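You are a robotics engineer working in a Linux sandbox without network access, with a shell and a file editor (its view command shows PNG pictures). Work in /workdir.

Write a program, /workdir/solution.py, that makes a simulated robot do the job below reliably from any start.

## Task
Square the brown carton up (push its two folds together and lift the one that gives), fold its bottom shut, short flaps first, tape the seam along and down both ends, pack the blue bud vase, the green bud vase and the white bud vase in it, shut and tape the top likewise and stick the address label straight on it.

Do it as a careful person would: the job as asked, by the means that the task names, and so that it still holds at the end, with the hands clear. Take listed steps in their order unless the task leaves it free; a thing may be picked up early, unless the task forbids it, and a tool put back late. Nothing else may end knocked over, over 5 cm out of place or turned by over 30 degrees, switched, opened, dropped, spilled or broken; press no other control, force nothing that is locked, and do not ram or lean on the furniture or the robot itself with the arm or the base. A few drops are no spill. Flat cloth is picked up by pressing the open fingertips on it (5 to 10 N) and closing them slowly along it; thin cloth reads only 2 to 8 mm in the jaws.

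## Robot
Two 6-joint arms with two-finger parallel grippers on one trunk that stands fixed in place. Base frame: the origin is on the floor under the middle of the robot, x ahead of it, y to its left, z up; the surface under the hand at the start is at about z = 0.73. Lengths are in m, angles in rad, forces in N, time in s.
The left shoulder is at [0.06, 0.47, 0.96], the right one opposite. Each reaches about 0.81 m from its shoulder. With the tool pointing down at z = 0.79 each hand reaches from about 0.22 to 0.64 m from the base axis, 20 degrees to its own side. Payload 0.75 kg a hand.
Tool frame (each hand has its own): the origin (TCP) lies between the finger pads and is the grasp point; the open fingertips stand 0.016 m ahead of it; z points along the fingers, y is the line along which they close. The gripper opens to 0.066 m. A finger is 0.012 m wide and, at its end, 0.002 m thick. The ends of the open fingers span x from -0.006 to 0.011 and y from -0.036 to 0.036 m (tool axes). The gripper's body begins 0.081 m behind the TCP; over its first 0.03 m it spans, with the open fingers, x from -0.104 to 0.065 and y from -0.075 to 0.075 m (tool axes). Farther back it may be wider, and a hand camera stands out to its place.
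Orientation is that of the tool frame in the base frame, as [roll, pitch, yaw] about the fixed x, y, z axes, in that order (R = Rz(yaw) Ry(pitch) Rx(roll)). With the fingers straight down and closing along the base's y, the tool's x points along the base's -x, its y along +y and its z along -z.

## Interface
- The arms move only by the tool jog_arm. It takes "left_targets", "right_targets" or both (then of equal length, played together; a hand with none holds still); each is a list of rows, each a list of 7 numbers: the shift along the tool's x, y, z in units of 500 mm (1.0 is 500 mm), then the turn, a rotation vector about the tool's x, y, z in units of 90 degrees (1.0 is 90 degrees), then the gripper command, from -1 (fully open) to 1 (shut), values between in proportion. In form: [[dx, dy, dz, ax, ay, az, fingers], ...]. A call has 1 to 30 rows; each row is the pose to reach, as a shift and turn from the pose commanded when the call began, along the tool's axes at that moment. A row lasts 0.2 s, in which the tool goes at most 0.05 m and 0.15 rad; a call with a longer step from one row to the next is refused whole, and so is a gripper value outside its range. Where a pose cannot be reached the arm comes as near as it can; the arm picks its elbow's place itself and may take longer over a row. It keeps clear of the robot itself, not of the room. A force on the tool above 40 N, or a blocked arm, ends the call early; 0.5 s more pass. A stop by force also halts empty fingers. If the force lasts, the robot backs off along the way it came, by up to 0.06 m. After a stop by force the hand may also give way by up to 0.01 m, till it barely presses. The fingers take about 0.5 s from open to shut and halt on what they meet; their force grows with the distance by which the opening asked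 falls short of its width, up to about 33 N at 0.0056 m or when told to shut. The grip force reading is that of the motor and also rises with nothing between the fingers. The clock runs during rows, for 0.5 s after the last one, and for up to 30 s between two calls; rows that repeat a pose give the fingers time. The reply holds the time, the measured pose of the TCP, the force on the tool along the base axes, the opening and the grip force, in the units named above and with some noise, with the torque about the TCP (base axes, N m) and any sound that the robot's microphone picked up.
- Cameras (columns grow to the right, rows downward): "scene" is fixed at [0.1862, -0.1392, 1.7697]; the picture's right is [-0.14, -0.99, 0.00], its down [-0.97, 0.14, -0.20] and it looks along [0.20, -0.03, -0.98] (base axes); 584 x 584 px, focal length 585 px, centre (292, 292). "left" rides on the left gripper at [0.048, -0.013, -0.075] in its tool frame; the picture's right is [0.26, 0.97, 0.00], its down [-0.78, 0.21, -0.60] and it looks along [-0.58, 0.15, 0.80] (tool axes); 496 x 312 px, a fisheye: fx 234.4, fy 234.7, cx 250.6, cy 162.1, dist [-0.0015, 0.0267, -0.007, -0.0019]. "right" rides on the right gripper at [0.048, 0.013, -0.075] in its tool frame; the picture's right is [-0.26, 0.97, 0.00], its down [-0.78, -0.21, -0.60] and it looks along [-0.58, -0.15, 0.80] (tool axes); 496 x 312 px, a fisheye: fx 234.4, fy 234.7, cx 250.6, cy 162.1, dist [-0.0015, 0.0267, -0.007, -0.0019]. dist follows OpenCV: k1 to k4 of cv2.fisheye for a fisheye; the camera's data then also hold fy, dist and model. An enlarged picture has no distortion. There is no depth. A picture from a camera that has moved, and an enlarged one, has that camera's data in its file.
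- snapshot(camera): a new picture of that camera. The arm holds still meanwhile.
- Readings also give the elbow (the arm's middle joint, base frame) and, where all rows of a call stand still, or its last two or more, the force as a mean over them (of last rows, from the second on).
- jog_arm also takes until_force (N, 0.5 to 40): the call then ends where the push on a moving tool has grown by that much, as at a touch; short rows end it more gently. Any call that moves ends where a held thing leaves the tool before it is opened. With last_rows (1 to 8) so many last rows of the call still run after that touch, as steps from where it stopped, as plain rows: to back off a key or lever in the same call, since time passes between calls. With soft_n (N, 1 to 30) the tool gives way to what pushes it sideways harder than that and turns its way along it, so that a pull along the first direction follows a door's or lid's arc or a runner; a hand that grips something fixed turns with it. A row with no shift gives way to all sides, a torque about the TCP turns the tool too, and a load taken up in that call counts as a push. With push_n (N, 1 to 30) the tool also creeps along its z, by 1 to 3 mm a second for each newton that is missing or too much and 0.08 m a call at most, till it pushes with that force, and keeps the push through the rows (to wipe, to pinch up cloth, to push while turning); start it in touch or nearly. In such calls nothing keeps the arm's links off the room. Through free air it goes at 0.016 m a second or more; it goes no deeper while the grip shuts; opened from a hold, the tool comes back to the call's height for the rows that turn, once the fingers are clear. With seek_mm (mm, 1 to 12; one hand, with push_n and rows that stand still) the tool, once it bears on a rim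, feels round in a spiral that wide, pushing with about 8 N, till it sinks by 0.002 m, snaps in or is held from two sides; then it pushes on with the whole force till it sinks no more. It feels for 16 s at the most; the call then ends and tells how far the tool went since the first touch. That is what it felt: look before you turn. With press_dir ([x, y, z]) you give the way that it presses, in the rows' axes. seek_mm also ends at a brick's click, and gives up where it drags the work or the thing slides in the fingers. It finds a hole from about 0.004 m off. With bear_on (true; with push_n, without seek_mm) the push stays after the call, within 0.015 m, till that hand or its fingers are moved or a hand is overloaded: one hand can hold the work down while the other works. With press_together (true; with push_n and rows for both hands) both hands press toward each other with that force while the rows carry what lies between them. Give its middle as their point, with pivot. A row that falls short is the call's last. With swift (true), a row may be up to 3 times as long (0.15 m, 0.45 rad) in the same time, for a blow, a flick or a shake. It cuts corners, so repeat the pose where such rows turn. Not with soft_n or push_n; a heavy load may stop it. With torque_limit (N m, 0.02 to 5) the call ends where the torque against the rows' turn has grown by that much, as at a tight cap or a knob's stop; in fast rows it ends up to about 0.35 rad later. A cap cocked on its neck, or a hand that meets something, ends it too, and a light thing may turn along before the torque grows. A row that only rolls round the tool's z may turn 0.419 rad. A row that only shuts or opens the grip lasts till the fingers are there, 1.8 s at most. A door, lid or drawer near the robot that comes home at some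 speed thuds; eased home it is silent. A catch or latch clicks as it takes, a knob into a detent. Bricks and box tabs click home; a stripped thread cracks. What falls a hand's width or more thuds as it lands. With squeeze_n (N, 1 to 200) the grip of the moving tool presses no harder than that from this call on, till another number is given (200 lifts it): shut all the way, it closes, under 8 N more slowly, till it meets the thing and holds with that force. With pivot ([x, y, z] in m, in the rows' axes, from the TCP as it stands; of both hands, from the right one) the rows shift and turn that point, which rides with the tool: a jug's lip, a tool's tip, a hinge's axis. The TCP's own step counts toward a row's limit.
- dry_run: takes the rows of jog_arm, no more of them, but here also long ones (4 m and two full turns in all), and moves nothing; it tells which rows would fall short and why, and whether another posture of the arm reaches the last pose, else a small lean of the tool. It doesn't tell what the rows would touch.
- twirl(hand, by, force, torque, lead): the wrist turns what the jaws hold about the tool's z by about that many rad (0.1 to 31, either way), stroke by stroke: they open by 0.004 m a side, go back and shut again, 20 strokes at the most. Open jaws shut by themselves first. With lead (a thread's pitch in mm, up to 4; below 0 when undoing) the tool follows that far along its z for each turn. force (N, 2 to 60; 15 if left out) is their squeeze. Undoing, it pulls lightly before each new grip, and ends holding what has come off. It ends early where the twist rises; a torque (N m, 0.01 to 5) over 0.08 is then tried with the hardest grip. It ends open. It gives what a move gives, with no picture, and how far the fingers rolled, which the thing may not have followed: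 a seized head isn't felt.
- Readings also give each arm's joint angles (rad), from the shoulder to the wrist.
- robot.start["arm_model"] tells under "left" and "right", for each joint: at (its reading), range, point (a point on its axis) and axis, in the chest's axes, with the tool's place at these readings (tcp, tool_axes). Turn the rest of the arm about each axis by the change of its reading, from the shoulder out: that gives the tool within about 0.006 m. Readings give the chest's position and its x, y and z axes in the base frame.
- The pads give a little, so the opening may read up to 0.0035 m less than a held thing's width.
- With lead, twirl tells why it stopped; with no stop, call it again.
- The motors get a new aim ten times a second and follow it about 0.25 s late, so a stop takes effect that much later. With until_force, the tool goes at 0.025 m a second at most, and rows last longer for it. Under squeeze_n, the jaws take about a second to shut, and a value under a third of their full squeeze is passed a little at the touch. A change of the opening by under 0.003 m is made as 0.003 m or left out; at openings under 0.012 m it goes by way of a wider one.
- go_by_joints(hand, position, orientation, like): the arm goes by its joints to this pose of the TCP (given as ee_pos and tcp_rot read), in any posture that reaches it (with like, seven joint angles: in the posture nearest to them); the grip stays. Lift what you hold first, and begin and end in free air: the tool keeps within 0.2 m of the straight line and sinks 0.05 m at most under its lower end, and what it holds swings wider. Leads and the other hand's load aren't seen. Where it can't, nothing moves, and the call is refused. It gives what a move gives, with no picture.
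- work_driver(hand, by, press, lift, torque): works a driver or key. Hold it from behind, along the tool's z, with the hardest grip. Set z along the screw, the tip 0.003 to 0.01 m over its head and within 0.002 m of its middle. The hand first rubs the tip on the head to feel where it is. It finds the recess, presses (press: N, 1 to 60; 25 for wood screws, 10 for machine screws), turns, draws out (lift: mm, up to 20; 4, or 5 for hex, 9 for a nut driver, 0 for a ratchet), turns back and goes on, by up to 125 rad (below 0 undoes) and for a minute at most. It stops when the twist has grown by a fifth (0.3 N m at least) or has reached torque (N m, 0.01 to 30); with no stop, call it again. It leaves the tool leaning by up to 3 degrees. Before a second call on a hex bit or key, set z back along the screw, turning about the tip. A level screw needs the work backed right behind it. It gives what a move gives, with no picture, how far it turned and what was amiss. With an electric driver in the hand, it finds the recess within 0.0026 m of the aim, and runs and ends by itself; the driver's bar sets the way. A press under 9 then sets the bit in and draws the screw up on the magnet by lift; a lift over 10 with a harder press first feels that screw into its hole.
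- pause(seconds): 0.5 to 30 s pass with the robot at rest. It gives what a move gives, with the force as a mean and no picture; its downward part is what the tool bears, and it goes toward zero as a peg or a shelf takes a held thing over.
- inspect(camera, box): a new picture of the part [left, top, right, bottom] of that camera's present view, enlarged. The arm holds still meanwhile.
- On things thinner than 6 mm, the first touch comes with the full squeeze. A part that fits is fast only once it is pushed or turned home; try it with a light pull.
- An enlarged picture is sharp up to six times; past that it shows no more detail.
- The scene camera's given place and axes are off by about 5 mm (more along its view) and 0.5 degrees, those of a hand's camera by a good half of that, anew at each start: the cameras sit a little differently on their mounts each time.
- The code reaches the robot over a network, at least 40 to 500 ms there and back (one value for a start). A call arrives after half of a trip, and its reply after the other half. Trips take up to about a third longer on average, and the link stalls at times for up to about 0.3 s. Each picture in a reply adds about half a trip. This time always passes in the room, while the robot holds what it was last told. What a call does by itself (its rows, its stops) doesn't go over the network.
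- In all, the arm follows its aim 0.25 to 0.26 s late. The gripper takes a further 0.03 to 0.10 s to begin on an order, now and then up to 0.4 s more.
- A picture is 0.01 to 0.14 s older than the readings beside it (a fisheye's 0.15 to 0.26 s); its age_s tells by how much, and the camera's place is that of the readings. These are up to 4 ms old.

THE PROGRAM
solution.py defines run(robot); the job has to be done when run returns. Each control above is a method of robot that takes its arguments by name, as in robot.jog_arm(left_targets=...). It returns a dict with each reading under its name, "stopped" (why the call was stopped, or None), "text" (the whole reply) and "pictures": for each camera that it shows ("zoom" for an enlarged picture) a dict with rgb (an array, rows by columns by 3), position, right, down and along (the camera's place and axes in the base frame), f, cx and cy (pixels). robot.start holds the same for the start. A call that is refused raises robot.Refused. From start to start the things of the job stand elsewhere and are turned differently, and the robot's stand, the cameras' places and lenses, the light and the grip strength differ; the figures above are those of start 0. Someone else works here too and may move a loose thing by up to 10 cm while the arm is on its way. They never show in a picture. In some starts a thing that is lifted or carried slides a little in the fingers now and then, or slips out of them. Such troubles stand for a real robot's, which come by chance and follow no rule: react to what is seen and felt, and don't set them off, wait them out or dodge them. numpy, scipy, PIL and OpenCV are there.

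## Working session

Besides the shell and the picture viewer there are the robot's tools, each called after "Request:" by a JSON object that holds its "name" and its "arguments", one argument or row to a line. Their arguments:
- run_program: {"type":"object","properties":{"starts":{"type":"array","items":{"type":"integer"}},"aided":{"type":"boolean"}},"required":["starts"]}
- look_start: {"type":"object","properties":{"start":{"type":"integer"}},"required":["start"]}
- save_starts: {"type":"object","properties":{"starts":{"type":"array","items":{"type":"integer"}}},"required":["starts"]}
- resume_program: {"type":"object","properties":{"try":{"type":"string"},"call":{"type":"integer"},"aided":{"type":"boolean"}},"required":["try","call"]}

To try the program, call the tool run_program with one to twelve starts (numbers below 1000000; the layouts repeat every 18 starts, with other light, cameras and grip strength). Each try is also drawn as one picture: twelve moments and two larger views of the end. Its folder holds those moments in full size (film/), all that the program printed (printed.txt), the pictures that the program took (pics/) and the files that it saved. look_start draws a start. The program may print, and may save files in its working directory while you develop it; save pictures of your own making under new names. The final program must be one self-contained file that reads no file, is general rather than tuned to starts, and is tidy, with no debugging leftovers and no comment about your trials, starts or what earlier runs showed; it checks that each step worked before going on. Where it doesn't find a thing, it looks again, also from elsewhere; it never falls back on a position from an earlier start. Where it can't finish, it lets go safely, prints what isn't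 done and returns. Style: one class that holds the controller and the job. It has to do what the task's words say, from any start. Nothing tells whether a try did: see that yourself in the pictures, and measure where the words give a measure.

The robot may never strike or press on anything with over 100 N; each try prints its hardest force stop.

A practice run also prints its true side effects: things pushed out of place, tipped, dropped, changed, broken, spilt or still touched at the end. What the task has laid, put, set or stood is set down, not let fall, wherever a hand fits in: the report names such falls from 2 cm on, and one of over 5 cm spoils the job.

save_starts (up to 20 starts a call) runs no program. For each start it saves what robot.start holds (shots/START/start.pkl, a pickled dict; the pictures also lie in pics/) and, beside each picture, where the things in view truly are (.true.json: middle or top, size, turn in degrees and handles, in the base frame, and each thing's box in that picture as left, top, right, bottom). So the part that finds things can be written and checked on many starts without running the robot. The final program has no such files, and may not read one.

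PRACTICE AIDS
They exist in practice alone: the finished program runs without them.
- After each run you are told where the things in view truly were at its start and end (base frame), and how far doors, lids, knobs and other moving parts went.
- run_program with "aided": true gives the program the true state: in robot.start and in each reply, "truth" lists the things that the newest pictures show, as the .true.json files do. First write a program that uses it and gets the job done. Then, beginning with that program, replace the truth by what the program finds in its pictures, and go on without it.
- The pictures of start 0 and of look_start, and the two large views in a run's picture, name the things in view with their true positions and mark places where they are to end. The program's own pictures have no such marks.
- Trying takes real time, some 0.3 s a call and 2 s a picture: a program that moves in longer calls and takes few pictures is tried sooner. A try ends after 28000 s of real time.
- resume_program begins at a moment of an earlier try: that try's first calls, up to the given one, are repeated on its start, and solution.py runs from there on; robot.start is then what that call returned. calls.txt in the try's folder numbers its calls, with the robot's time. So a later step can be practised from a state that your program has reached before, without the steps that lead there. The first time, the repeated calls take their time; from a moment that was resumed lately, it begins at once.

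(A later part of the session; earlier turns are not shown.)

```bash
cd /workdir && sed -n 1421,1860p solution.py
```

```text
            raise Trouble(f'the {side} arm was stopped on its way')
        else:
            self.learn(side, self.order[side].aim - last.aim)

    def ferry(self, side, q):
        """Carries a load to a posture. Rows are gentler, but only the joints' way leads through a straight wrist."""
        bends = self.order[side].aim[4], q[4]
        if np.prod(bends) > 0 and np.abs(bends).min() > 0.1:
            self.trace(side, q)
        if np.abs(self.q[side] + self.offsets(side) - q).max() > 0.15:
            self.swing(side, q)

    def travel(self, side, q, opening=None):
        if opening is not None and opening != self.grip[side]:
            self.fingers(side, opening)
        for station in self.route(side, self.order[side].aim + self.offsets(side), q):
            (self.ferry if self.load[side].mass else self.swing)(side, station)

    def reach(self, side, poses, opening=None):
        """Travels to the first of some poses, in the posture that suits all of them."""
        qs = easiest(side, [within_reach(side, T) for T in filled(poses)])
        if ease(qs) < -0.12:
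            raise Trouble(f'the {side} arm cannot reach the work')
        self.travel(side, qs[0], opening)

    def park(self, *sides):
        for side in sides or SIDES:
            self.travel(side, PARK[side] + self.offsets(side))

    # ------------------------------------------------------------ looking

    def developed(self, picture, camera):
        """A picture as a view, with its camera as it was given."""
        view = dict(picture, camera=camera, q=self.q.get(camera))
        view.update({name: np.array(picture[name], float) for name in ('position', 'right', 'down', 'along')})
        whites = self.whites[camera]
        white = table_colour(view) if len(whites) < (1 if camera == 'scene' else 5) else None
        whites += [] if white is None else [white]
        view['maps'] = tint_maps(view['rgb'], np.median(whites, axis=0) if whites else np.ones(3))
        return view

    def snapshot(self, camera):
        if camera != 'scene':
            self.wait(0.5)
        return self.developed(self.robot.snapshot(camera=camera)['pictures'][camera], camera)

    def zoom(self, centre, half):
        """The scene camera's enlarged view of so much round a point."""
        size = np.array(self.scene['rgb'].shape[1::-1])
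        span = min(half * self.scene['f'] / norm(centre - self.scene['position']), size.min() / 2)
        middle = np.clip(project(self.scene, np.asarray(centre)), span, size - span)
        box = [int(v) for v in (*(middle - span), *(middle + span))]
        return self.developed(self.robot.inspect(camera='scene', box=box)['pictures']['zoom'], 'scene')

    def true(self, *views):
        return [corrected(view, self.errors) for view in views]

    def tour(self, side, target, distance, count, pitches=(40, 55, 70, 85), facing=Z, cone=66):
        """Yields a hand's views of a point, from the nearest good posture on through postures far from each other."""
        qs = viewpoints(side, np.asarray(target), distance, pitches)
        if len(qs):
            sights = unit(apply(forward(side, qs), MOUNT[side][None])[:, 0] - target)
            qs = qs[(self.clearances(side, qs).min(axis=0) > 0.035) & (sights @ facing > np.cos(cone * DEG))]
        weights = np.array([2, 2, 2, 1, 1.5, 0.6])
        gaps = norm((qs - self.q[side]) * weights) if len(qs) else []
        for k in range(min(count, len(qs))):
            q = qs[np.argmax(gaps) if k else np.argmin(gaps)]
            gaps = np.minimum(gaps if k else np.inf, norm((qs - q) * weights))
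            self.travel(side, q, None if self.load[side].name else WIDE)
            yield self.snapshot(side)

    # ------------------------------------------------------------ finding things

    def find_flat(self, guess=(0.42, -0.22, -np.pi / 2), reach=0.28):
        """Place of the flat carton, and the scene view that shows it. Where that camera misses it, a hand looks too."""
        def sought(views):
            place, score = seek(views, 'brown', flat_shape, guess, reach, np.arange(-90, 90, 4) * DEG, 0.006)
            return place if score > 0.2 else None

        self.scene = self.snapshot('scene')
        place = sought(self.true(self.scene))
        if place is None:
            place = self.search_table('the flat carton', 'right', [*guess[:2], TABLE], 0.4, sought)
            self.park('right')
        view = self.zoom([*place[:2], TABLE], 0.24)
        place, share, _ = refine(self.true(view), 'brown', flat_shape, place, [0.02, 0.02, 0.1])
        if share < 0.4:
            raise Trouble('the flat carton was not found')
        return place, view

    def measure_flat(self, count):
        """Finds the flat carton and calibrates the arms and cameras on it."""
        self.park()
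        place, view = self.find_flat()
        self.blocks.setdefault('wall', [(pose([0.4, place[1] - WALL_GAP - 0.5, 1]), np.array([1, 0.5, 1]))])
        for _ in range(3):
            views, first = [view], place
            for side in SIDES:
                views += self.tour(side, [*place[:2], TABLE], 0.34, count)
                self.park(side)
            place, view = self.find_flat(first, 0.14)
            if norm(place[:2] - first[:2]) < 0.003 and abs(place[2] - first[2]) < DEG:
                break
        else:
            raise Trouble('the flat carton does not keep still')
        for _ in range(2):
            traced = [(view, len(self.places), trace_flat(*self.true(view), place)) for view in views]
            sightings = self.sightings + [sighting for sighting in traced if sighting[2] is not None]
            self.errors, places = calibrate(sightings, self.places + [place], self.errors)
            place = places[-1]
        self.sightings = [(dict(view, rgb=None, maps=None), k, edges) for view, k, edges in sightings]
        self.places = places
        if min(sum(view['camera'] == side for view, _, _ in sightings) for side in SIDES) < 3:
            raise Trouble('the hands did not see enough of the flat carton')
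        self.note_tube([*place, FLAT_SKEW])

    def search(self, what, centre, half, tour, fit):
        """Looks with the scene camera, whose view an arm may block, and along a hand's tour till the fit succeeds."""
        views = self.true(self.zoom(centre, half))
        for view in tour:
            views += self.true(view)
            for some in (views, views[1:], views[-1:])[:len(views) - 1]:
                found = fit(some)
                if found is not None:
                    return found
        raise Trouble(what + ' was not found')

    def search_table(self, what, side, centre, distance, fit):
        return self.search(what, centre, 0.25, self.tour(side, centre, distance, 5, (60, 72, 85)), fit)

    def ground(self, points):
        """Height of what a vase would stand on at these points."""
        over_board = block_distance(board_blocks(self.board)[0], points * [1, 1, 0] + BOARD_TOP * Z) < 0.001
        return np.where(over_board, BOARD_TOP, TABLE)

    def note_vase(self, colour, foot):
        self.vases[colour], self.blocks[colour] = foot, vase_blocks(foot)

    def find_vases(self, colours):
        """Finds the board and the vases that are still to be packed."""
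        def fit(views):
            board, score = seek(views, 'wood', board_shape, [0.38, 0.08, 0], 0.22, np.arange(0, 180, 5) * DEG)
            self.board, share, _ = refine(views, 'wood', board_shape, board, [0.02, 0.02, 0.1])
            feet = [seek_vase(views, colour, np.array([*board[:2], BOARD_TOP]), 0.2, self.ground) for colour in colours]
            return feet if score > 0.2 and share > 0.4 and all(foot is not None for foot in feet) else None

        guess = (0.38, 0.08) if self.board is None else self.board[:2]
        for colour, foot in zip(colours, self.search_table('a vase', 'left', [*guess, BOARD_TOP], 0.32, fit)):
            self.note_vase(colour, foot)
        self.blocks['board'] = board_blocks(self.board)

    def find_label(self):
        def fit(views):
            feeder, _ = seek(views, 'navy', feeder_shape, [0.55, 0.05, 0], 0.25, np.arange(-45, 45, 6) * DEG, 0.005)
            label, score = seek(views, 'paper', label_shape, feeder * [1, 1, 0], 0.045,
                                np.arange(-60, 61, 4) * DEG, 0.003)
            label, share, _ = refine(views, 'paper', label_shape, label, [0.02, 0.02, 0.1], (0.006, 0.003))
            return label if score > 0.18 and share > 0.4 else None

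        guess = (0.53, 0.06) if self.label is None else self.label[:2]
        self.label = self.search_table('the label', 'left', [*guess, LABEL_Z], 0.28, fit)
        self.blocks['feeder'] = feeder_blocks(self.label)

    def find_gun(self):
        """Finds the tape gun on the right of the table or, if it was not laid back, in any lie round where it fell."""
        def fit(views):
            place, lie, red, roll = seek_gun(views, guess, reach, hypotheses)
            place, share, hits = refine(views, 'red', partial(gun_shape, lie=lie), place, [0.02, 0.02, 0.1])
            if red + roll > 0.28:
                self.fallen = apply(gun_frame(place, lie), (GUN_HUB + GUN_HANDLE) / 2)
            found = red > 0.2 and roll > 0.08 and share > (0.4 if lie == FACE_UP else 0.28) and hits > 40
            return (place, lie) if found else None

        if self.gun_home is None:
            guess = np.array([0.58, self.tube[1] - 0.33]) if self.gun is None else self.gun[:2]
            centre, reach, hypotheses = guess + [-0.15, 0.03], 0.22, [(FACE_UP, 0)]
        else:
            centre, guess, reach = self.fallen, self.fallen, 0.4
            hypotheses = list(itertools.product(range(len(GUN_LIES)), (0, np.pi)))
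        self.gun, self.lie = self.search_table('the tape gun', 'right', [*centre[:2], GUN_Z], 0.36, fit)
        self.blocks['gun'] = gun_blocks(self.gun, self.lie)

    def keep_watch(self):
        """Looks whether someone has moved the things that stand about, and finds those anew that are moved or lost."""
        self.park()
        before, self.watched = self.watched, self.snapshot('scene')
        finders = [(list(self.vases), partial(self.find_vases, list(self.vases))), (['feeder'], self.find_label),
                   (['gun'], self.find_gun)]
        for names, find in finders if self.edge else ():
            if any(name not in self.blocks or changed(*self.true(before, self.watched), self.blocks[name]) > 0.4
                   for name in names):
                with suppress(Trouble):
                    find()
                self.park()
        if self.site is not None and min(work_margins(self.site, self.obstacles(['carton']), self.edge)) < 0:
            self.site = plan_work(self.obstacles(['carton']), self.edge)[0]

    def note_carton(self, solids, place):
        self.blocks['carton'] = carton_blocks(solids, level(*place[:2], TABLE, place[2]))

    def note_tube(self, tube):
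        self.tube, self.stands = np.array(tube), False
        self.note_carton(tube_shape(self.tube, self.upright), self.tube)

    def find_tube(self):
        """Measures the opened carton as it lies, from the scene camera and the right hand. Tells how well it fits."""
        guess, shape = self.tube, partial(tube_shape, shut=self.upright)
        self.park('left')
        views = [*self.tour('right', [*guess[:2], 0.79], 0.36, 2 + self.retrying, (35, 50))]
        self.park('right')
        views.append(self.zoom([*guess[:2], 0.8], 0.3))
        fits = []
        for skew in np.array([90] if self.upright else [90, 65, 40, 20, 5]) * DEG:
            start, _ = seek(self.true(views[-1]), 'brown', shape, skewed(guess, skew), 0.12,
                            np.arange(-40, 41, 4) * DEG, 0.005)
            fits.append(refine(self.true(*views), 'brown', shape, start, [0.02, 0.02, 0.1, 0.3],
                               (0.02, 0.012, 0.006, 0.003)))
            if fits[-1][1] > 0.7:
                break
        tube, share, _ = max(fits, key=lambda fit: fit[1])
        if share < 0.4:
            raise Trouble('the lying carton was not found')
        self.note_tube(tube)
        return share

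    def measure_tube(self):
        """Measures the lying carton, however far it has been opened."""
        if self.lifted:
            self.find_tube()
            self.lifted = self.tube[3] > 5 * DEG
        if not self.lifted:
            self.measure_flat(3)

    def lies_still(self):
        view = self.true(self.zoom([*self.tube[:2], TABLE], 0.26))
        now, share, _ = refine(view, 'brown', lambda p: tube_shape([*p, self.tube[3]], self.upright), self.tube[:3],
                               [0.02, 0.02, 0.1], (0.02, 0.01, 0.004))
        leniency = 1 + 2 * np.sin(self.tube[3])
        return share > 0.45 and np.all(np.abs(now - self.tube[:3]) < leniency * np.array([0.004, 0.004, 2 * DEG]))

    def note_box(self, place, short, long):
        """Notes where the carton is expected to stand, square, with its short and long flaps at these angles."""
        self.box, self.stands = np.array([*place[:3], np.pi / 2, *np.array([short, long, short, long]) * DEG]), True
        self.note_carton(box_shape(self.box, self.upright), self.box)

    def fit_box(self, views, guess, reaches=(0.015, 0.008, 0.004, 0.003)):
        spread = [0.02, 0.02, 0.1, 0.05] + [0.15] * 4
        return refine(views, 'brown', partial(box_shape, upright=self.upright), guess, spread, reaches)[:2]

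    def find_box(self):
        """Measures the standing carton and its flaps with all cameras. Tells how well it fits."""
        def sought(flaps, degrees):
            shape, turns = partial(box_shape, upright=self.upright), np.arange(-degrees, degrees + 1, 4) * DEG
            return seek(self.true(views[0]), 'brown', shape, [*self.box[:3], np.pi / 2, *flaps], 0.14, turns)[0]

        self.park()
        views = [self.zoom(standing(self.box, self.upright)[:3, 3] + 0.03 * Z, 0.27)]
        guess = sought(self.box[4:], 40)
        self.note_carton(box_shape(guess, self.upright), guess)
        for side in SIDES:
            views += self.tour(side, standing(guess, self.upright)[:3, 3], 0.36, 1 + self.retrying, (40, 50, 60))
            self.park(side)
        fits = [self.fit_box(self.true(*views), guess)]
        for flaps in FLAP_STATES if fits[0][1] < 0.65 or self.retrying else ():
            fits.append(self.fit_box(self.true(*views), sought(np.tile(flaps, 2) * DEG, 88)))
        box, share = max(fits, key=lambda fit: fit[1] + 0.03 * (fit is fits[0]))
        if share < 0.5:
            raise Trouble('the standing carton was not found')
        box[4:] = np.roll(box[4:], 2 * (abs(wrap(box[2] - self.site[2])) > np.pi / 2))
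        box[2] = self.site[2] + wrap(2 * (box[2] - self.site[2])) / 2
        self.box = box
        self.note_carton(box_shape(box, self.upright), box)
        return share

    def find_carton(self, shut):
        """Finds out whether the carton lies or stands and, once its bottom is shut, which way up."""
        lying_fit = standing_fit = 0
        self.upright, self.tube = shut, laid(self.site) if shut else self.tube
        with suppress(Trouble):
            lying_fit = self.find_tube()
        self.upright = False
        self.note_box(self.site, 90 * shut, 90 * shut)
        with suppress(Trouble):
            standing_fit = self.find_box()
        if not lying_fit and not standing_fit:
            raise Trouble('the carton was not found')
        if lying_fit > standing_fit:
            self.upright = shut
            self.note_tube(self.tube)
        elif shut and not self.seam_is_taped():
            self.upright = True
            self.note_box(self.box, 0, 0)

    def follow_box(self, angles=None):
        """Checks with the scene camera that the carton has shifted little, and gives its frame as it stands now."""
        self.box[4:] = self.box[4:] if angles is None else np.array(angles) * DEG
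        view = self.true(self.zoom(standing(self.box, self.upright)[:3, 3], 0.22))
        now, share = self.fit_box(view, self.box, (0.015, 0.008, 0.004))
        if share < 0.45 or norm(now[:2] - self.box[:2]) > 0.018 or abs(now[2] - self.box[2]) > 8 * DEG:
            raise Trouble('the carton has been moved')
        self.box[:3] = now[:3]
        return standing(self.box, self.upright)

    # ------------------------------------------------------------ squaring the carton

    def survey(self):
        """Calibrates and finds all the things."""
        self.measure_flat(6)
        self.find_vases(COLOURS)
        self.find_label()
        self.park('left')
        self.find_gun()
        self.blocks.pop('unknown', None)
        self.board_home = self.board[:2]
        self.edge = min(np.vstack(flat_shape(self.tube[:3]) + board_shape(self.board))[:, 0].min(), 0.295)

    def make_room(self):
        """Where the vases crowd the carton, slides their board a little to the left; never out of its place."""
        def left_to_go():
            return BOARD_SLIDE - norm(self.board[:2] - self.board_home)

        flat = skewed(self.tube, FLAT_SKEW)[:3]
        margin = plan_squaring(flat, self.obstacles(['carton']))[1]
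        if left_to_go() < 0.01 or margin > 0.018:
            return
        vases = [block for colour in COLOURS for block in self.blocks[colour]]
        push, gained = plan_push(flat, self.board, left_to_go(), self.obstacles(('carton', 'board', *COLOURS)), vases)
        allowance = 0.01
        for _ in range(2 if gained > margin + 0.002 else 0):
            way = pushing_way(self.board, push[0], left_to_go() - allowance, *push[1:])
            heading = self.board[2]
            self.reach('right', way, WIDE)
            self.settle(0.015, right=way[1])
            self.settle(0.01, right=way[2])
            self.glide(0.005, right=way[3])
            self.glide(0.01, right=way[4:])
            self.park('right')
            self.find_vases(COLOURS)
            self.park('left')
            self.board[2] = heading + wrap(2 * (self.board[2] - heading)) / 2
            if left_to_go() < 0.005 or abs(self.board[2] - heading) > 15 * DEG:
                return
            allowance = max(allowance - left_to_go(), -0.005)

    def drag_flat(self):
        """Slides the flat carton to where both hands have room to square it."""
        for tries in range(6):
            flat, blocks = skewed(self.tube, FLAT_SKEW)[:3], self.obstacles(['carton'])
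            site, margin = plan_squaring(flat, blocks)
            if min(squaring_margins(flat, flat, blocks)) > min(margin - 0.003 - 0.0015 * tries, 0.015):
                return
            top = 2 * HALF_W * np.sin(self.tube[3])
            self.reach('right', [dragging(flat, top + 0.065), dragging(flat, 0), dragging(site, 0)], WIDE)
            self.settle(0.015, right=dragging(flat, top + 0.03))
            if self.lies_still():
                self.settle(0.01, right=dragging(flat, top + 0.015))
                self.glide(0.004, right=[dragging(flat, 0.0095), (dragging(flat, 0.0095), -6 * Z)])
                self.glide(0.009, right=dragging_way(flat, site))
                self.glide(0.01, right=[dragging(site, 0.0095), dragging(site, top + 0.06)])
                self.note_tube(skewed(site, self.tube[3]))
            self.measure_tube()
        raise Trouble('the flat carton could not be brought within reach')

    def open_carton(self):
        """Pushes the two folds together, lifts the right one and bends the carton past square, as it springs back."""
        G, skew, blocks = floor_frame(self.tube), min(self.tube[3] / DEG, 86), self.obstacles(['carton'])
        roll = max((-90, 90), key=lambda each: leeway('left', backstop_way(G, each), 0, blocks))
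        left, right = G, G

        def hands(stop, lift):
            return dict(left=left @ backstop(roll, *stop), right=right @ lifter(*lift))

        def arc(*span):
            angles = np.maximum(np.linspace(*span), skew)
            return dict(left=carry(left, [holding(roll, a) for a in angles]),
                        right=carry(right, [(raising(a), raising_push(a)) for a in angles]))

        def tips():
            return tip_of(self.at('left'), 0.002), tip_of(self.at('right'), 0.002, -WIDE / 2)

        u, _, height = tip_of(raising(skew), 0.002, -WIDE / 2)
        self.reach('left', backstop_way(G, roll), 0)
        self.reach('right', [G @ T for T in [lifter(u + 0.013, max(height + 0.06, 0.1))] + OPENING_POSES], WIDE)
        self.settle(0.015, **hands((-0.112, 0.04), (u + 0.013, height + 0.03)))
        if not self.lies_still():
            raise Trouble('the flat carton has been moved')
        if skew < 8 or self.floors is None:
            self.settle(0.015, **hands((-0.112, 0.015), (0.242, 0.015)))
            self.glide(0.005, **hands((-0.112, -0.004), (0.242, -0.001)))
            self.floors = [tip[2] for tip in tips()]
        left, right = (level(*G[:2, 3], floor, self.tube[2]) for floor in self.floors)
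        self.settle(0.01, **hands((-0.115, 0.03), (u + 0.027, height + 0.02)))
        self.settle(0.005, **hands((-0.113, 0.015), (u + 0.022, height + 0.01)))
        self.settle(0.004, **hands((-0.109, 0.0035), (u + 0.012, height + 0.001)))
        self.glide(0.004, **hands((-0.1015, 0.002), (u, height)))
        self.lifted = True
        self.glide(0.004, **arc(2, 2, 1))
        self.glide(0.006, **arc(4, 36, 9))
        if skew < 30 and abs(norm(np.subtract(*tips())) - 0.315) > 0.009:
            self.glide(0.006, **arc(32, 2, 6))
            self.glide(0.01, **hands((-0.112, 0.004), (0.242, 0.01)))
            raise Trouble('the fold did not give')
        self.glide(0.01, **arc(42, 90, 11))
        self.note_tube(skewed(self.tube, np.pi / 2))
        self.glide(right=carry(right, [(T, raising_push(90)) for T in (raising(90, 87), bending(90))]))
        away = (-0.113, 0.035, 46), (-0.13, 0.11, 50), (-0.26, 0.17)
        self.glide(0.02, left=[left @ backstop(roll, *spot) for spot in away])
        self.glide(0.01, right=carry(right, [(bending(a), raising_push(a)) for a in range(95, 136, 5)]))
        self.wait(25)
        easing = [(right @ bending(a), -Z * (a - 85) / 6) for a in range(130, 89, -5)]
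        self.glide(0.01, right=easing + [right @ bending(90, 0.05)])

    def pinch_flap(self, side):
        self.fingers(side, 0)
        if not 0.0012 < self.opening[side] < 0.01:
            self.fingers(side, WIDE)
            raise Trouble('the flap is not in the fingers')

    def stand_carton(self):
        """Takes the lying carton by the upper flap on the robot's side and stands it on its other end."""
        def merit(hold):
            way = standing_way(self.tube, standing(self.site, self.upright), *hold)
            return (min(leeway('right', filled(way), 0, self.obstacles(['carton'])), 0.025) - 0.0002 * abs(hold[1])
                    + min(leeway('right', way[:4], WIDE, self.blocks['robot']), 0.036) - 0.0004 * hold[2])

        hold = max(itertools.product((-90, 90), (0, 10, -10, 18, -18), (30, 38)), key=merit)
        way = standing_way(self.tube, standing(self.site, self.upright), *hold)
        self.reach('right', way, WIDE)
        if not self.lies_still():
            raise Trouble('the lying carton has been moved')
        self.settle(right=way[1])
        self.glide(0.012, right=way[2:4])
        self.pinch_flap('right')
        self.glide(0.02, right=way[4:7])
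        self.fingers('right', 0.033)
        self.note_box(self.site, 0, 0)
        self.glide(right=way[7])

    # ------------------------------------------------------------ shutting the flaps
```

```bash
cd /workdir && sed -n 1861,2260p solution.py
```

```text
    def bring(self, waypoints, opening=0):
        """Brings both hands to the start of their ways in the carton's frame, coming from above. Gives that frame."""
        frame = standing(self.box, self.upright)
        for side, way in waypoints.items():
            self.reach(side, [above(side, frame @ split(way[0])[0], 0.06)] + carry(frame, way), opening)
        self.settle(0.02, **{side: above(side, frame @ split(way[0])[0], 0.03) for side, way in waypoints.items()})
        frame = self.follow_box()
        self.settle(0.01, **{side: carry(frame, [split(way[0])[0]]) for side, way in waypoints.items()})
        return frame

    def both(self, frame, step, waypoint, *spans):
        """Glides both hands through a waypoint function's values for each of the arguments in spans."""
        self.glide(step, **{side: carry(frame, [waypoint(side, *np.atleast_1d(each)) for each in spans])
                            for side in SIDES})

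    def lift_off(self, *sides, height=0.07):
        self.glide(**{side: shifted(self.goal(side), height * Z) for side in sides or SIDES})

    def spread_flaps(self):
        """Bends the long flaps outward, since the short ones cannot pass them where they lean in."""
        leans = {'left': self.box[4 + BACK] / DEG, 'right': self.box[4 + FRONT] / DEG}
        frame = self.bring({side: [spreading(side, leans[side] + 18), spreading(side, -28)] for side in SIDES},
                           STRADDLE)
        self.glide(0.006, **{side: carry(frame, [spreading(side, leans[side])]) for side in SIDES})
        self.both(frame, 0.006, spreading, -14, -28)
        self.wait(6)
        self.both(frame, 0.008, spreading, -14, 9)
        self.lift_off()
        self.note_box(self.box, 0, -7)

    def tuck(self, frame, flap):
        """Bends a short flap far down with one finger; the other, outside the wall, keeps the carton from sliding."""
        self.glide(grips={'right': TUCKING}, right=carry(frame, [tucking(flap, 0.07, -0.055)]))
        self.settle(0.01, right=carry(frame, [tucking(flap, 0.067, -0.035)]))
        self.glide(0.006, right=carry(frame, [tucking(flap, 0.066, 0, 3), tucking(flap, 0.066, 0.008, 5)]))
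        self.glide(0.005, {'right': 0.04}, right=carry(frame, [tucking(flap, 0.066, 0.033, 7, 0.04)]))
        self.wait(20)
        self.glide(0.006, {'right': 0.06}, right=carry(frame, [tucking(flap, 0.054, 0.012, 2, 0.06)]))
        self.glide(0.015, right=carry(frame, [tucking(flap, 0.054, -0.055, 0, 0.06)]))

    def fold_short_flaps(self):
        """Folds both short flaps in together, then bends each far down, so that it springs back only to level."""
        frame = self.bring({side: WORK_POSES[side][side == 'left'] for side in SIDES})
        self.both(frame, 0.008, folding_short, *np.linspace(0, 103, 12))
        self.wait(4)
        self.glide(0.01, right=carry(frame, [folding_short('right', a)[0] for a in (85, 70, 55, 40)]))
        self.tuck(frame, FAR)
        self.glide(0.01, left=carry(frame, [folding_short('left', a)[0] for a in (85, 70, 55, 40)]))
        self.glide(left=shifted(self.goal('left'), frame[:3, :3] @ [0.1, -0.03, 0.05]))
        self.box[:3] += 0 if self.upright else TUCKING_SLIDE * toward(self.box[2])
        self.tuck(self.follow_box([70, self.box[4 + FRONT] / DEG, 86, self.box[4 + BACK] / DEG]), NEAR)
        self.lift_off('right')
        self.note_box(self.box, 88, -5)

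    def fold_long_flaps(self):
        """Folds both long flaps in together and leaves the left hand holding them down."""
        start = min(self.box[4 + FRONT], self.box[4 + BACK], 0) / DEG
        frame = self.bring({side: [folding_long(side, start, 0.015), folding_long(side, 90)] for side in SIDES})
        self.both(frame, 0.008, folding_long, *np.linspace(start, 90, 11))
        self.wait(6)
        self.glide(left=carry(frame, [holding_down(0, 0, 8), holding_down(0, -10, 8)]))
        self.glide(0.004, {'left': TWO_TIPS}, left=carry(frame, [holding_down(TWO_TIPS, -10, 8)]))
        self.glide(left=carry(frame, [holding_down(TWO_TIPS, 0, 10)]))
        self.glide(left=carry(frame, [holding_down(TWO_TIPS, 0, 18)]),
                   right=carry(frame, [folding_long('right', 90)[0]]))
        self.glide(right=shifted(self.goal('right'), frame[:3, :3] @ [0, 0.05, 0.07]))
        self.note_box(self.box, 90, 90)

    # ------------------------------------------------------------ taping

    def hold_gun(self, grasp, name='gun'):
        self.hold('right', name, GUN_MASS, GUN_CENTRE, GUN_POINTS, grasp)

    @property
    def grasp(self):
        return self.load['right'].grasp

    def gun_way(self, place, grasp):
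        """Postures from above the lying gun down to its handle. The hand may come askew, for its wrist's sake."""
        ways = []
        for skew in np.array([0, 4, -4, 8, -8]) * DEG:
            T = gun_frame(place) @ grasp
            T[:3, :3] = spin(2, skew) @ T[:3, :3]
            qs = easiest('right', [raised(T, height) for height in (0.12, 0.08, 0.04, 0)])
            ways += [] if qs is None else [(min(ease(qs), 0.1) - 0.2 * abs(skew), qs)]
        if not ways:
            raise Trouble('the tape gun is out of reach')
        return max(ways, key=lambda way: way[0])[1]

    def gun_lies_still(self):
        view = self.true(self.snapshot('right'))
        _, share, hits = refine(view, 'red', gun_shape, self.gun, [0.005, 0.005, 0.03], (0.008, 0.004))
        return share > 0.5 and hits > 8

    def lies_badly(self):
        """Whether a fallen gun lies the wrong way up, or so that the hand has no room for its working grasp."""
        way = [raised(gun_frame(self.gun) @ GUN_GRASP, height) for height in (0.12, 0.06, 0)]
        strayed = norm((self.gun - self.gun_home) * [1, 1, 0.1]) > 0.04
        return self.lie != FACE_UP or strayed and leeway('right', way, GUN_OPENING, self.obstacles(['gun'])) < 0.005

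    def seize_handle(self, plan, hold):
        """Shuts the right hand on the end of a fallen gun's handle, after a close look. Gives the rest of its way."""
        def handle(place):
            return gun_shape(place, self.lie)[-1:]

        way = plan(self.gun, self.lie, *hold)
        self.reach('right', way, WIDE)
        self.settle(0.015, right=way[1])
        view = self.true(self.snapshot('right'))
        place, share, hits = refine(view, 'red', handle, self.gun, [0.01, 0.01, 0.05], (0.02, 0.012, 0.006))
        if share < 0.25 or hits < 6:
            raise Trouble('the tape gun has been moved')
        way = plan(place, self.lie, *hold)
        self.settle(0.01, right=way[1:3])
        self.fingers('right', 0)
        return way[3:]

    def tip_gun(self):
        """Eases a gun that stands on edge over onto a side, red side up if it can. Tells whether there was room."""
        def margins(hold):
            frame = tipping(self.gun, 90 * hold[0]) @ gun_frame(self.gun, self.lie)
            poses = tipping_way(self.gun, self.lie, *hold)
            yield 0.03 - 0.0002 * abs(hold[1] - 66) - 0.015 * (frame[2, 2] < 0)
            yield min(spare(apply(frame, GUN_POINTS), blocks) + 0.01, apply(frame, GUN_CENTRE)[0] - self.edge - 0.02)
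            yield spare(apply(poses[2], hand_points('right', WIDE)), self.blocks['gun'][::2])
            yield leeway('right', poses, WIDE, blocks)

        blocks = self.obstacles(['gun'])
        hold, margin = best_of(itertools.product((1, -1), (66, 52, 80, 92), (0, 180)), margins)
        if margin > -0.008:
            way = self.seize_handle(tipping_way, hold)
            self.glide(0.005, right=way)
            self.glide(0.003, {'right': 0.055}, right=raised(way[-1], 0.008))
            self.glide(0.015, right=shifted(way[-1], 0.05 * Z - 0.06 * way[-1][:3, 2]))
            self.blocks['gun'] = [(tipping(self.gun, 90 * hold[0]) @ T, half) for T, half in self.blocks['gun']]
        return margin > -0.008

    def hang_gun(self):
        """Lifts a fallen gun by the end of its handle, so that it turns in the fingers and hangs nose down."""
        def margins(hold):
            yield 0.03 - 0.0002 * abs(88 - hold[0]) - 0.0009 * abs(hold[2])
            yield leeway('right', filled(hanging_way(self.gun, self.lie, *hold)), WIDE, blocks)
            yield leeway('right', laying_way(self.gun_home, hold[1] + turned), 0, blocks) + 0.01

        blocks, turned = self.obstacles(['gun']), 180 * (self.lie == FACE_DOWN)
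        hold, margin = best_of(itertools.product((88, 74, 102, 60), (0, 180), (0, 14, -14, 28, -28)), margins)
        if margin < (-0.035 if self.retrying else -0.02):
            raise Trouble('the tape gun is out of reach')
        way = self.seize_handle(hanging_way, hold)
        self.hold_gun(pose(HANDLE_END, tool(0, 0, hold[1] + turned)), 'hanging gun')
        self.glide(0.012, right=way)

    def lay_gun(self):
        """Lays the hanging gun down in its place, red side up."""
        way = laying_way(self.gun_home, 180 * (self.grasp[1, 1] < 0))
        self.fallen = apply(gun_frame(self.gun_home), GUN_HUB)
        self.reach('right', way)
        self.glide(0.01, right=way[1:])
        self.let_go('right', GUN_OPENING)
        self.lift_off('right', height=0.1)
        self.blocks['gun'] = gun_blocks(self.gun_home)

    def right_gun(self):
        """Looks once more at a gun that lies badly, and brings it a step nearer to how it should lie."""
        self.find_gun()
        if self.lie not in (ON_ROLL, ON_ROLLER) or not self.tip_gun():
            self.hang_gun()
            self.lay_gun()

    def take_gun(self):
        for _ in range(5):
            self.find_gun()
            if self.gun_home is not None and self.lies_badly():
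                self.right_gun()
                continue
            qs = self.gun_way(self.gun, GUN_GRASP)
            self.travel('right', qs[0], GUN_OPENING)
            self.settle(0.02, right=forward('right', qs[2]))
            if self.gun_lies_still():
                break
            self.glide(right=forward('right', qs[0]))
        else:
            raise Trouble('the tape gun does not lie ready to be taken')
        self.settle(0.01, right=forward('right', qs[3]))
        self.fingers('right', 0)
        self.hold_gun(GUN_GRASP)
        self.gun_home = self.gun if self.gun_home is None else self.gun_home
        self.glide(0.012, right=forward('right', qs[0]))
        self.measure_grasp([0.01])

    def put_gun(self):
        """Lays the gun back. Where it has tipped in the fingers, its nose lands first and the table tips it back."""
        qs = self.gun_way(self.gun_home, pose(self.grasp[:3, 3], GUN_GRASP[:3, :3]))
        high, near, _, down = forward('right', qs)
        self.travel('right', qs[0])
        self.settle(0.02, right=near)
        self.glide(0.005, right=[down, (down, -3 * Z)])
        self.glide(right=raised(down, max(self.at('right')[2, 3] - down[2, 3] - 0.003, 0)))
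        self.let_go('right', GUN_OPENING)
        self.gun, self.gun_home, self.blocks['gun'] = self.gun_home, None, gun_blocks(self.gun_home)
        self.glide(right=high)

    def measure_grasp(self, slides=(0.002, 0.01)):
        """Finds with the hand's camera how the gun sits in the fingers, where it turns more readily than it slides."""
        view, hand, within = self.true(self.snapshot('right')), self.at('right'), inverse(self.grasp)
        fits = [refine(view, 'red', lambda p: placed(hand @ twist(p) @ within, GUN_RED), np.zeros(6),
                       [slide, 0.002, slide, 0.04, 0.2, 0.12], (0.02, 0.012, 0.006, 0.003)) for slide in slides]
        slip, share, _ = max(fits, key=lambda fit: fit[1] + 0.08 * (fit is fits[0]))
        if share < 0.5 or not 0.017 < self.opening['right'] < 0.028:
            raise Trouble('the tape gun is not in the fingers as it should be')
        self.hold_gun(self.grasp @ inverse(twist(slip)))

    def run_gun(self, step, *spots):
        """Leads the roller through spots: x, height and the handle's angle, then the push along the seam and down."""
        frame, self.heard = standing(self.box, self.upright), []
        waypoints = [(gun_at(*spot[:3]) @ self.grasp, np.array([spot[3], 0, -spot[4]]) if spot[3:] else NO_PUSH)
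                     for spot in spots]
        self.glide(step, right=carry(frame, waypoints))
        return ' '.join(self.heard)

    def dab(self, end, degrees, heights):
        """Dabs the roller on an end wall, harder at each of the heights, till the roll is heard to unwind.

        It does so briskly, as the gun would yield in the fingers to a slow push. Gives what was heard."""
        for k, height in enumerate(heights):
            clear = (end * (ROLLER_OUT + 0.024), height, degrees)
            self.run_gun(0.012, clear)
            pressed = (end * (ROLLER_OUT - min(0.004 + 0.003 * k, 0.014)), height, degrees, -end * 4.5, 0)
            heard = self.run_gun(0.045, pressed, pressed, clear)
            self.measure_grasp()
            if 'rip' in heard:
                return heard
        return ''

    def start_tape(self):
        """Sticks the tape's end on the far wall and takes the roller up over the edge.

        Where the end has caught too low and the tape snaps on its way up, it is torn off and started higher."""
        clear, frame = -ROLLER_OUT - 0.024, standing(self.box, self.upright)
        lean = next((degrees for degrees in range(124, 108, -2) if far_elbow(frame, degrees, self.grasp) > 0.95), 108)
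        self.glide(left=(self.goal('left'), -23 * Z))
        for higher in (0, 0.003, 0.008):
            self.run_gun(0.02, (clear, 0, min(lean, 115)))
            if not self.dab(-1, min(lean, 120), np.add(LEG_STARTS, higher)):
                raise Trouble('the tape did not stick to the wall')
            if 'snap' not in self.dab(-1, lean, LEG_TOPS):
                break
            self.run_gun(0.012, (clear - 0.02, 0.075, 105))
        self.glide(left=(self.goal('left'), -18 * Z))
        self.run_gun(0.008, (clear + 0.008, ROLLER_UP + 0.013, 110), (-0.09, ROLLER_UP + 0.011, 88),
                     (-0.09, ROLLER_UP + 0.003, 85))

    def roll_tape(self, height, stretch):
        """Rolls lightly along the top and presses at each place. Gives the roller's height there, as it was felt."""
        for x, degrees in stretch:
            torn = 'snap' in self.run_gun(0.008, (x, height, degrees, 2, 3))
            for force in (6, 8, 10):
                heard = self.run_gun(0.008, (x, height, degrees, (6 - force) / np.tan(degrees * DEG), force))
                roller = inverse(standing(self.box, self.upright)) @ self.at('right') @ inverse(self.grasp)
                height = np.clip(roller[2, 3] - LONG_H + 0.0005, ROLLER_UP - 0.009, ROLLER_UP + 0.009)
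                heard += self.run_gun(0.008, (x, height, degrees, 2, 3))
                if torn or 'snap' in heard:
                    raise Trouble('the tape has torn')
                if 'rip' in heard:
                    break
        return height

    def end_tape(self):
        """Sticks the tape down the near wall and tears it off."""
        self.dab(1, 23, LEG_TOPS)
        self.dab(1, 25, [LEG_MIDDLE])
        self.dab(1, 28, LEG_ENDS)
        self.run_gun(0.012, (0.19, 0.0365, 45))

    def tape_shows(self, view, spots):
        """For spots in a row on the carton's middle line, whether it is redder there than on either side."""
        view, frame = self.true(view)[0], standing(self.box, self.upright)
        strips = spots[:, None] + np.linspace(-0.004, 0.004, 5)[:, None] * unit(spots[1] - spots[0])

        def redness(y, half):
            patches = strips[:, :, None] + np.linspace(y - half, y + half, 9)[:, None] * Y
            colours = colours_at(view, apply(frame, patches.reshape(-1, 3)))
            return np.log(np.median(colours.reshape(len(spots), -1, 3), axis=1)) @ [1, -1, 0]

        return redness(0, 0.016) - np.maximum(redness(-0.042, 0.008), redness(0.042, 0.008)) > 0.035

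    def tape_covers(self, views, spots):
        """Whether each spot shows tape in one view or another, since glare may bleach it in any of them."""
        return any(map(np.all, itertools.accumulate((self.tape_shows(view, spots) for view in views), np.logical_or)))

    def seam_is_taped(self):
        top = standing(self.box, self.upright)[:3, 3]
        self.park()
        views = itertools.chain([self.zoom(top, 0.16)], self.tour('right', top, 0.36, 2, (40, 50, 60)))
        taped = self.tape_covers(views, grid(np.linspace(-0.09, 0.09, 19), [0], [LONG_H]))
        self.park()
        return taped

    def end_is_taped(self, side):
        """Looks with a hand at the end wall on its side."""
        frame = standing(self.box, self.upright)
        leg = grid([-SIGN[side] * (HALF_L + CARD)], [0], LONG_H - np.array([0.011, 0.02, 0.029]))
        views = self.tour(side, apply(frame, leg[1]), 0.2, 3, (55, 70, 85, 100), -SIGN[side] * frame[:3, 0])
        taped = self.tape_covers(views, leg)
        self.park(side)
        return taped

    def tape_is_on(self):
        return self.seam_is_taped() and all(map(self.end_is_taped, SIDES))

    def tape_seam(self):
        """Runs the gun up the far wall, along the seam and down the near wall, while the left hand holds the carton."""
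        frame = self.follow_box()
        self.reach('right', [frame @ T @ self.grasp for T in TAPE_WAY])
        self.measure_grasp()
        self.start_tape()
        height = self.roll_tape(ROLLER_UP - 0.001, [(-0.09, 85), (-0.05, 85), (-0.01, 85)])
        self.measure_grasp()
        self.glide(left=carry(frame, [holding_down(TWO_TIPS, 0, 0, 0.025)]))
        self.glide(0.02, {'left': 0.016}, left=carry(frame, [holding_aside(-0.053, 0.025)]))
        self.glide(0.008, left=carry(frame, [holding_aside(-0.053), holding_aside(-0.053, 0, 12)]))
        height = self.roll_tape(height, [(0.023, 82), (0.057, 69), (0.09, 57)])
        self.run_gun(0.008, *[(0.097, height, 55, *push) for push in ((2, 3), (0, 6), (0, 6), (2, 3))])
        self.measure_grasp()
        self.run_gun(0.006, (0.097, height, 55, 2, 3), (0.1, height + 0.008, 50),
                     (ROLLER_OUT + 0.02, height + 0.004, 40))
        hop = (-0.053, 0), (-0.053, 0.015), (-0.028, 0.015), (-0.028, 0)
        self.glide(0.008, left=carry(frame, [holding_aside(*spot) for spot in hop]))
        self.glide(left=carry(frame, [holding_aside(-0.028, 0, 17), holding_aside(-0.028, 0, 17, 2)]))
        self.end_tape()
        self.glide(left=carry(frame, [holding_aside(-0.028), holding_aside(-0.03, 0.02), holding_aside(-0.15, 0.08)]))
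        self.glide(right=carry(frame, [gun_at(0.12, 0.06, 70, 0.03) @ self.grasp]))
        self.measure_grasp()

    # ------------------------------------------------------------ moving the standing carton

    def clamp(self, y, z, site):
        """Clamps the carton by its end walls and slides it to a site. Gives its frame there."""
        frame = self.bring({side: [clamping(side, y, z, 0.014), clamping(side, y, z)] for side in SIDES})
        self.both(frame, 0.004, clamping, (y, z), (y, z, 0, CLAMP))
        frames = [standing(place, self.upright) for place in np.linspace(self.box[:3], site, 6)]
        self.glide(0.008, **{side: [carry(each, [clamping(side, y, z, 0, CLAMP)])[0] for each in frames]
                             for side in SIDES})
        self.box[:3] = site
        self.note_carton(box_shape(self.box, self.upright), self.box)
        return frames[-1]

    def tow(self):
        """Draws the carton to its site by a long flap, with whichever hand reaches it best."""
        def margins(hold):
            yield 0.02 - 0.0002 * abs(hold[3]) if abs(self.box[4 + hold[1]]) < 25 * DEG else -1
            yield leeway(hold[0], towing_way(self.box, self.site, self.upright, *hold[1:]), WIDE,
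                         self.obstacles(['carton']))

        (side, *hold), margin = best_of(itertools.product(SIDES, (FRONT, BACK), (-90, 90), (0, 18, -18)), margins)
        if margin > -0.005:
            way = towing_way(self.box, self.site, self.upright, *hold)
            self.reach(side, way, WIDE)
            self.settle(0.012, **{side: way[1]})
            self.pinch_flap(side)
            self.glide(0.01, **{side: way[2:-1]})
            self.fingers(side, 0.033)
            self.glide(**{side: way[-1]})
            self.box[:3] = self.site
            self.find_box()

    def strayed(self, distance, degrees):
        return norm(self.box[:2] - self.site[:2]) > distance or abs(self.box[2] - self.site[2]) > degrees * DEG

    def place_box(self):
        """Measures the standing carton and brings it back to its site. Open at both ends, it is too weak to clamp."""
        self.find_box()
        stiff = self.upright or min(self.box[4 + NEAR], self.box[4 + FAR]) > 70 * DEG
        if self.strayed(0.04, 15) or self.strayed(0.015, 7) and not stiff:
            self.tow()
        if self.strayed(0.012, 5) and stiff:
            z = 0.005 if self.upright else -0.022
            self.both(self.clamp(0, z, self.site), 0.012, clamping, (0, z), (0, z, 0.02), (0, z + 0.1, 0.025))
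            self.find_box()

    def lay_down(self):
        """Lifts the carton by two spots near its front wall, so that it turns between them onto its back wall."""
        frame = self.clamp(0.037, -0.005, self.site)
        up, down = ((0.037, -0.005), (0.032, 0.034), (0.012, 0.049)), ((0, 0.037), (-0.021, 0.027), (-0.021, 0.005))
        self.both(frame, 0.005, clamping, *[(y, z, 0, LIFTING_CLAMP) for y, z in up])
        self.wait(5)
        self.both(frame, 0.005, clamping, *[(y, z, 0, LIFTING_CLAMP) for y, z in down])
        self.both(frame, 0.005, clamping, (-0.027, -0.004, 0, LIFTING_CLAMP), (-0.027, -0.004))
        self.both(frame, 0.008, clamping, (-0.027, 0, 0.02), (-0.02, 0.08, 0.025))
        self.upright = True
        self.note_tube(laid(self.site))

    # ------------------------------------------------------------ packing

    def look_at_vase(self, side, colour):
        """Measures a vase with the camera of the hand that is about to take it."""
        foot = vase_below(*self.true(self.snapshot(side)), self.vases[colour])
        if foot is None:
            raise Trouble(f'the {colour} vase has been moved')
        self.note_vase(colour, foot)
```

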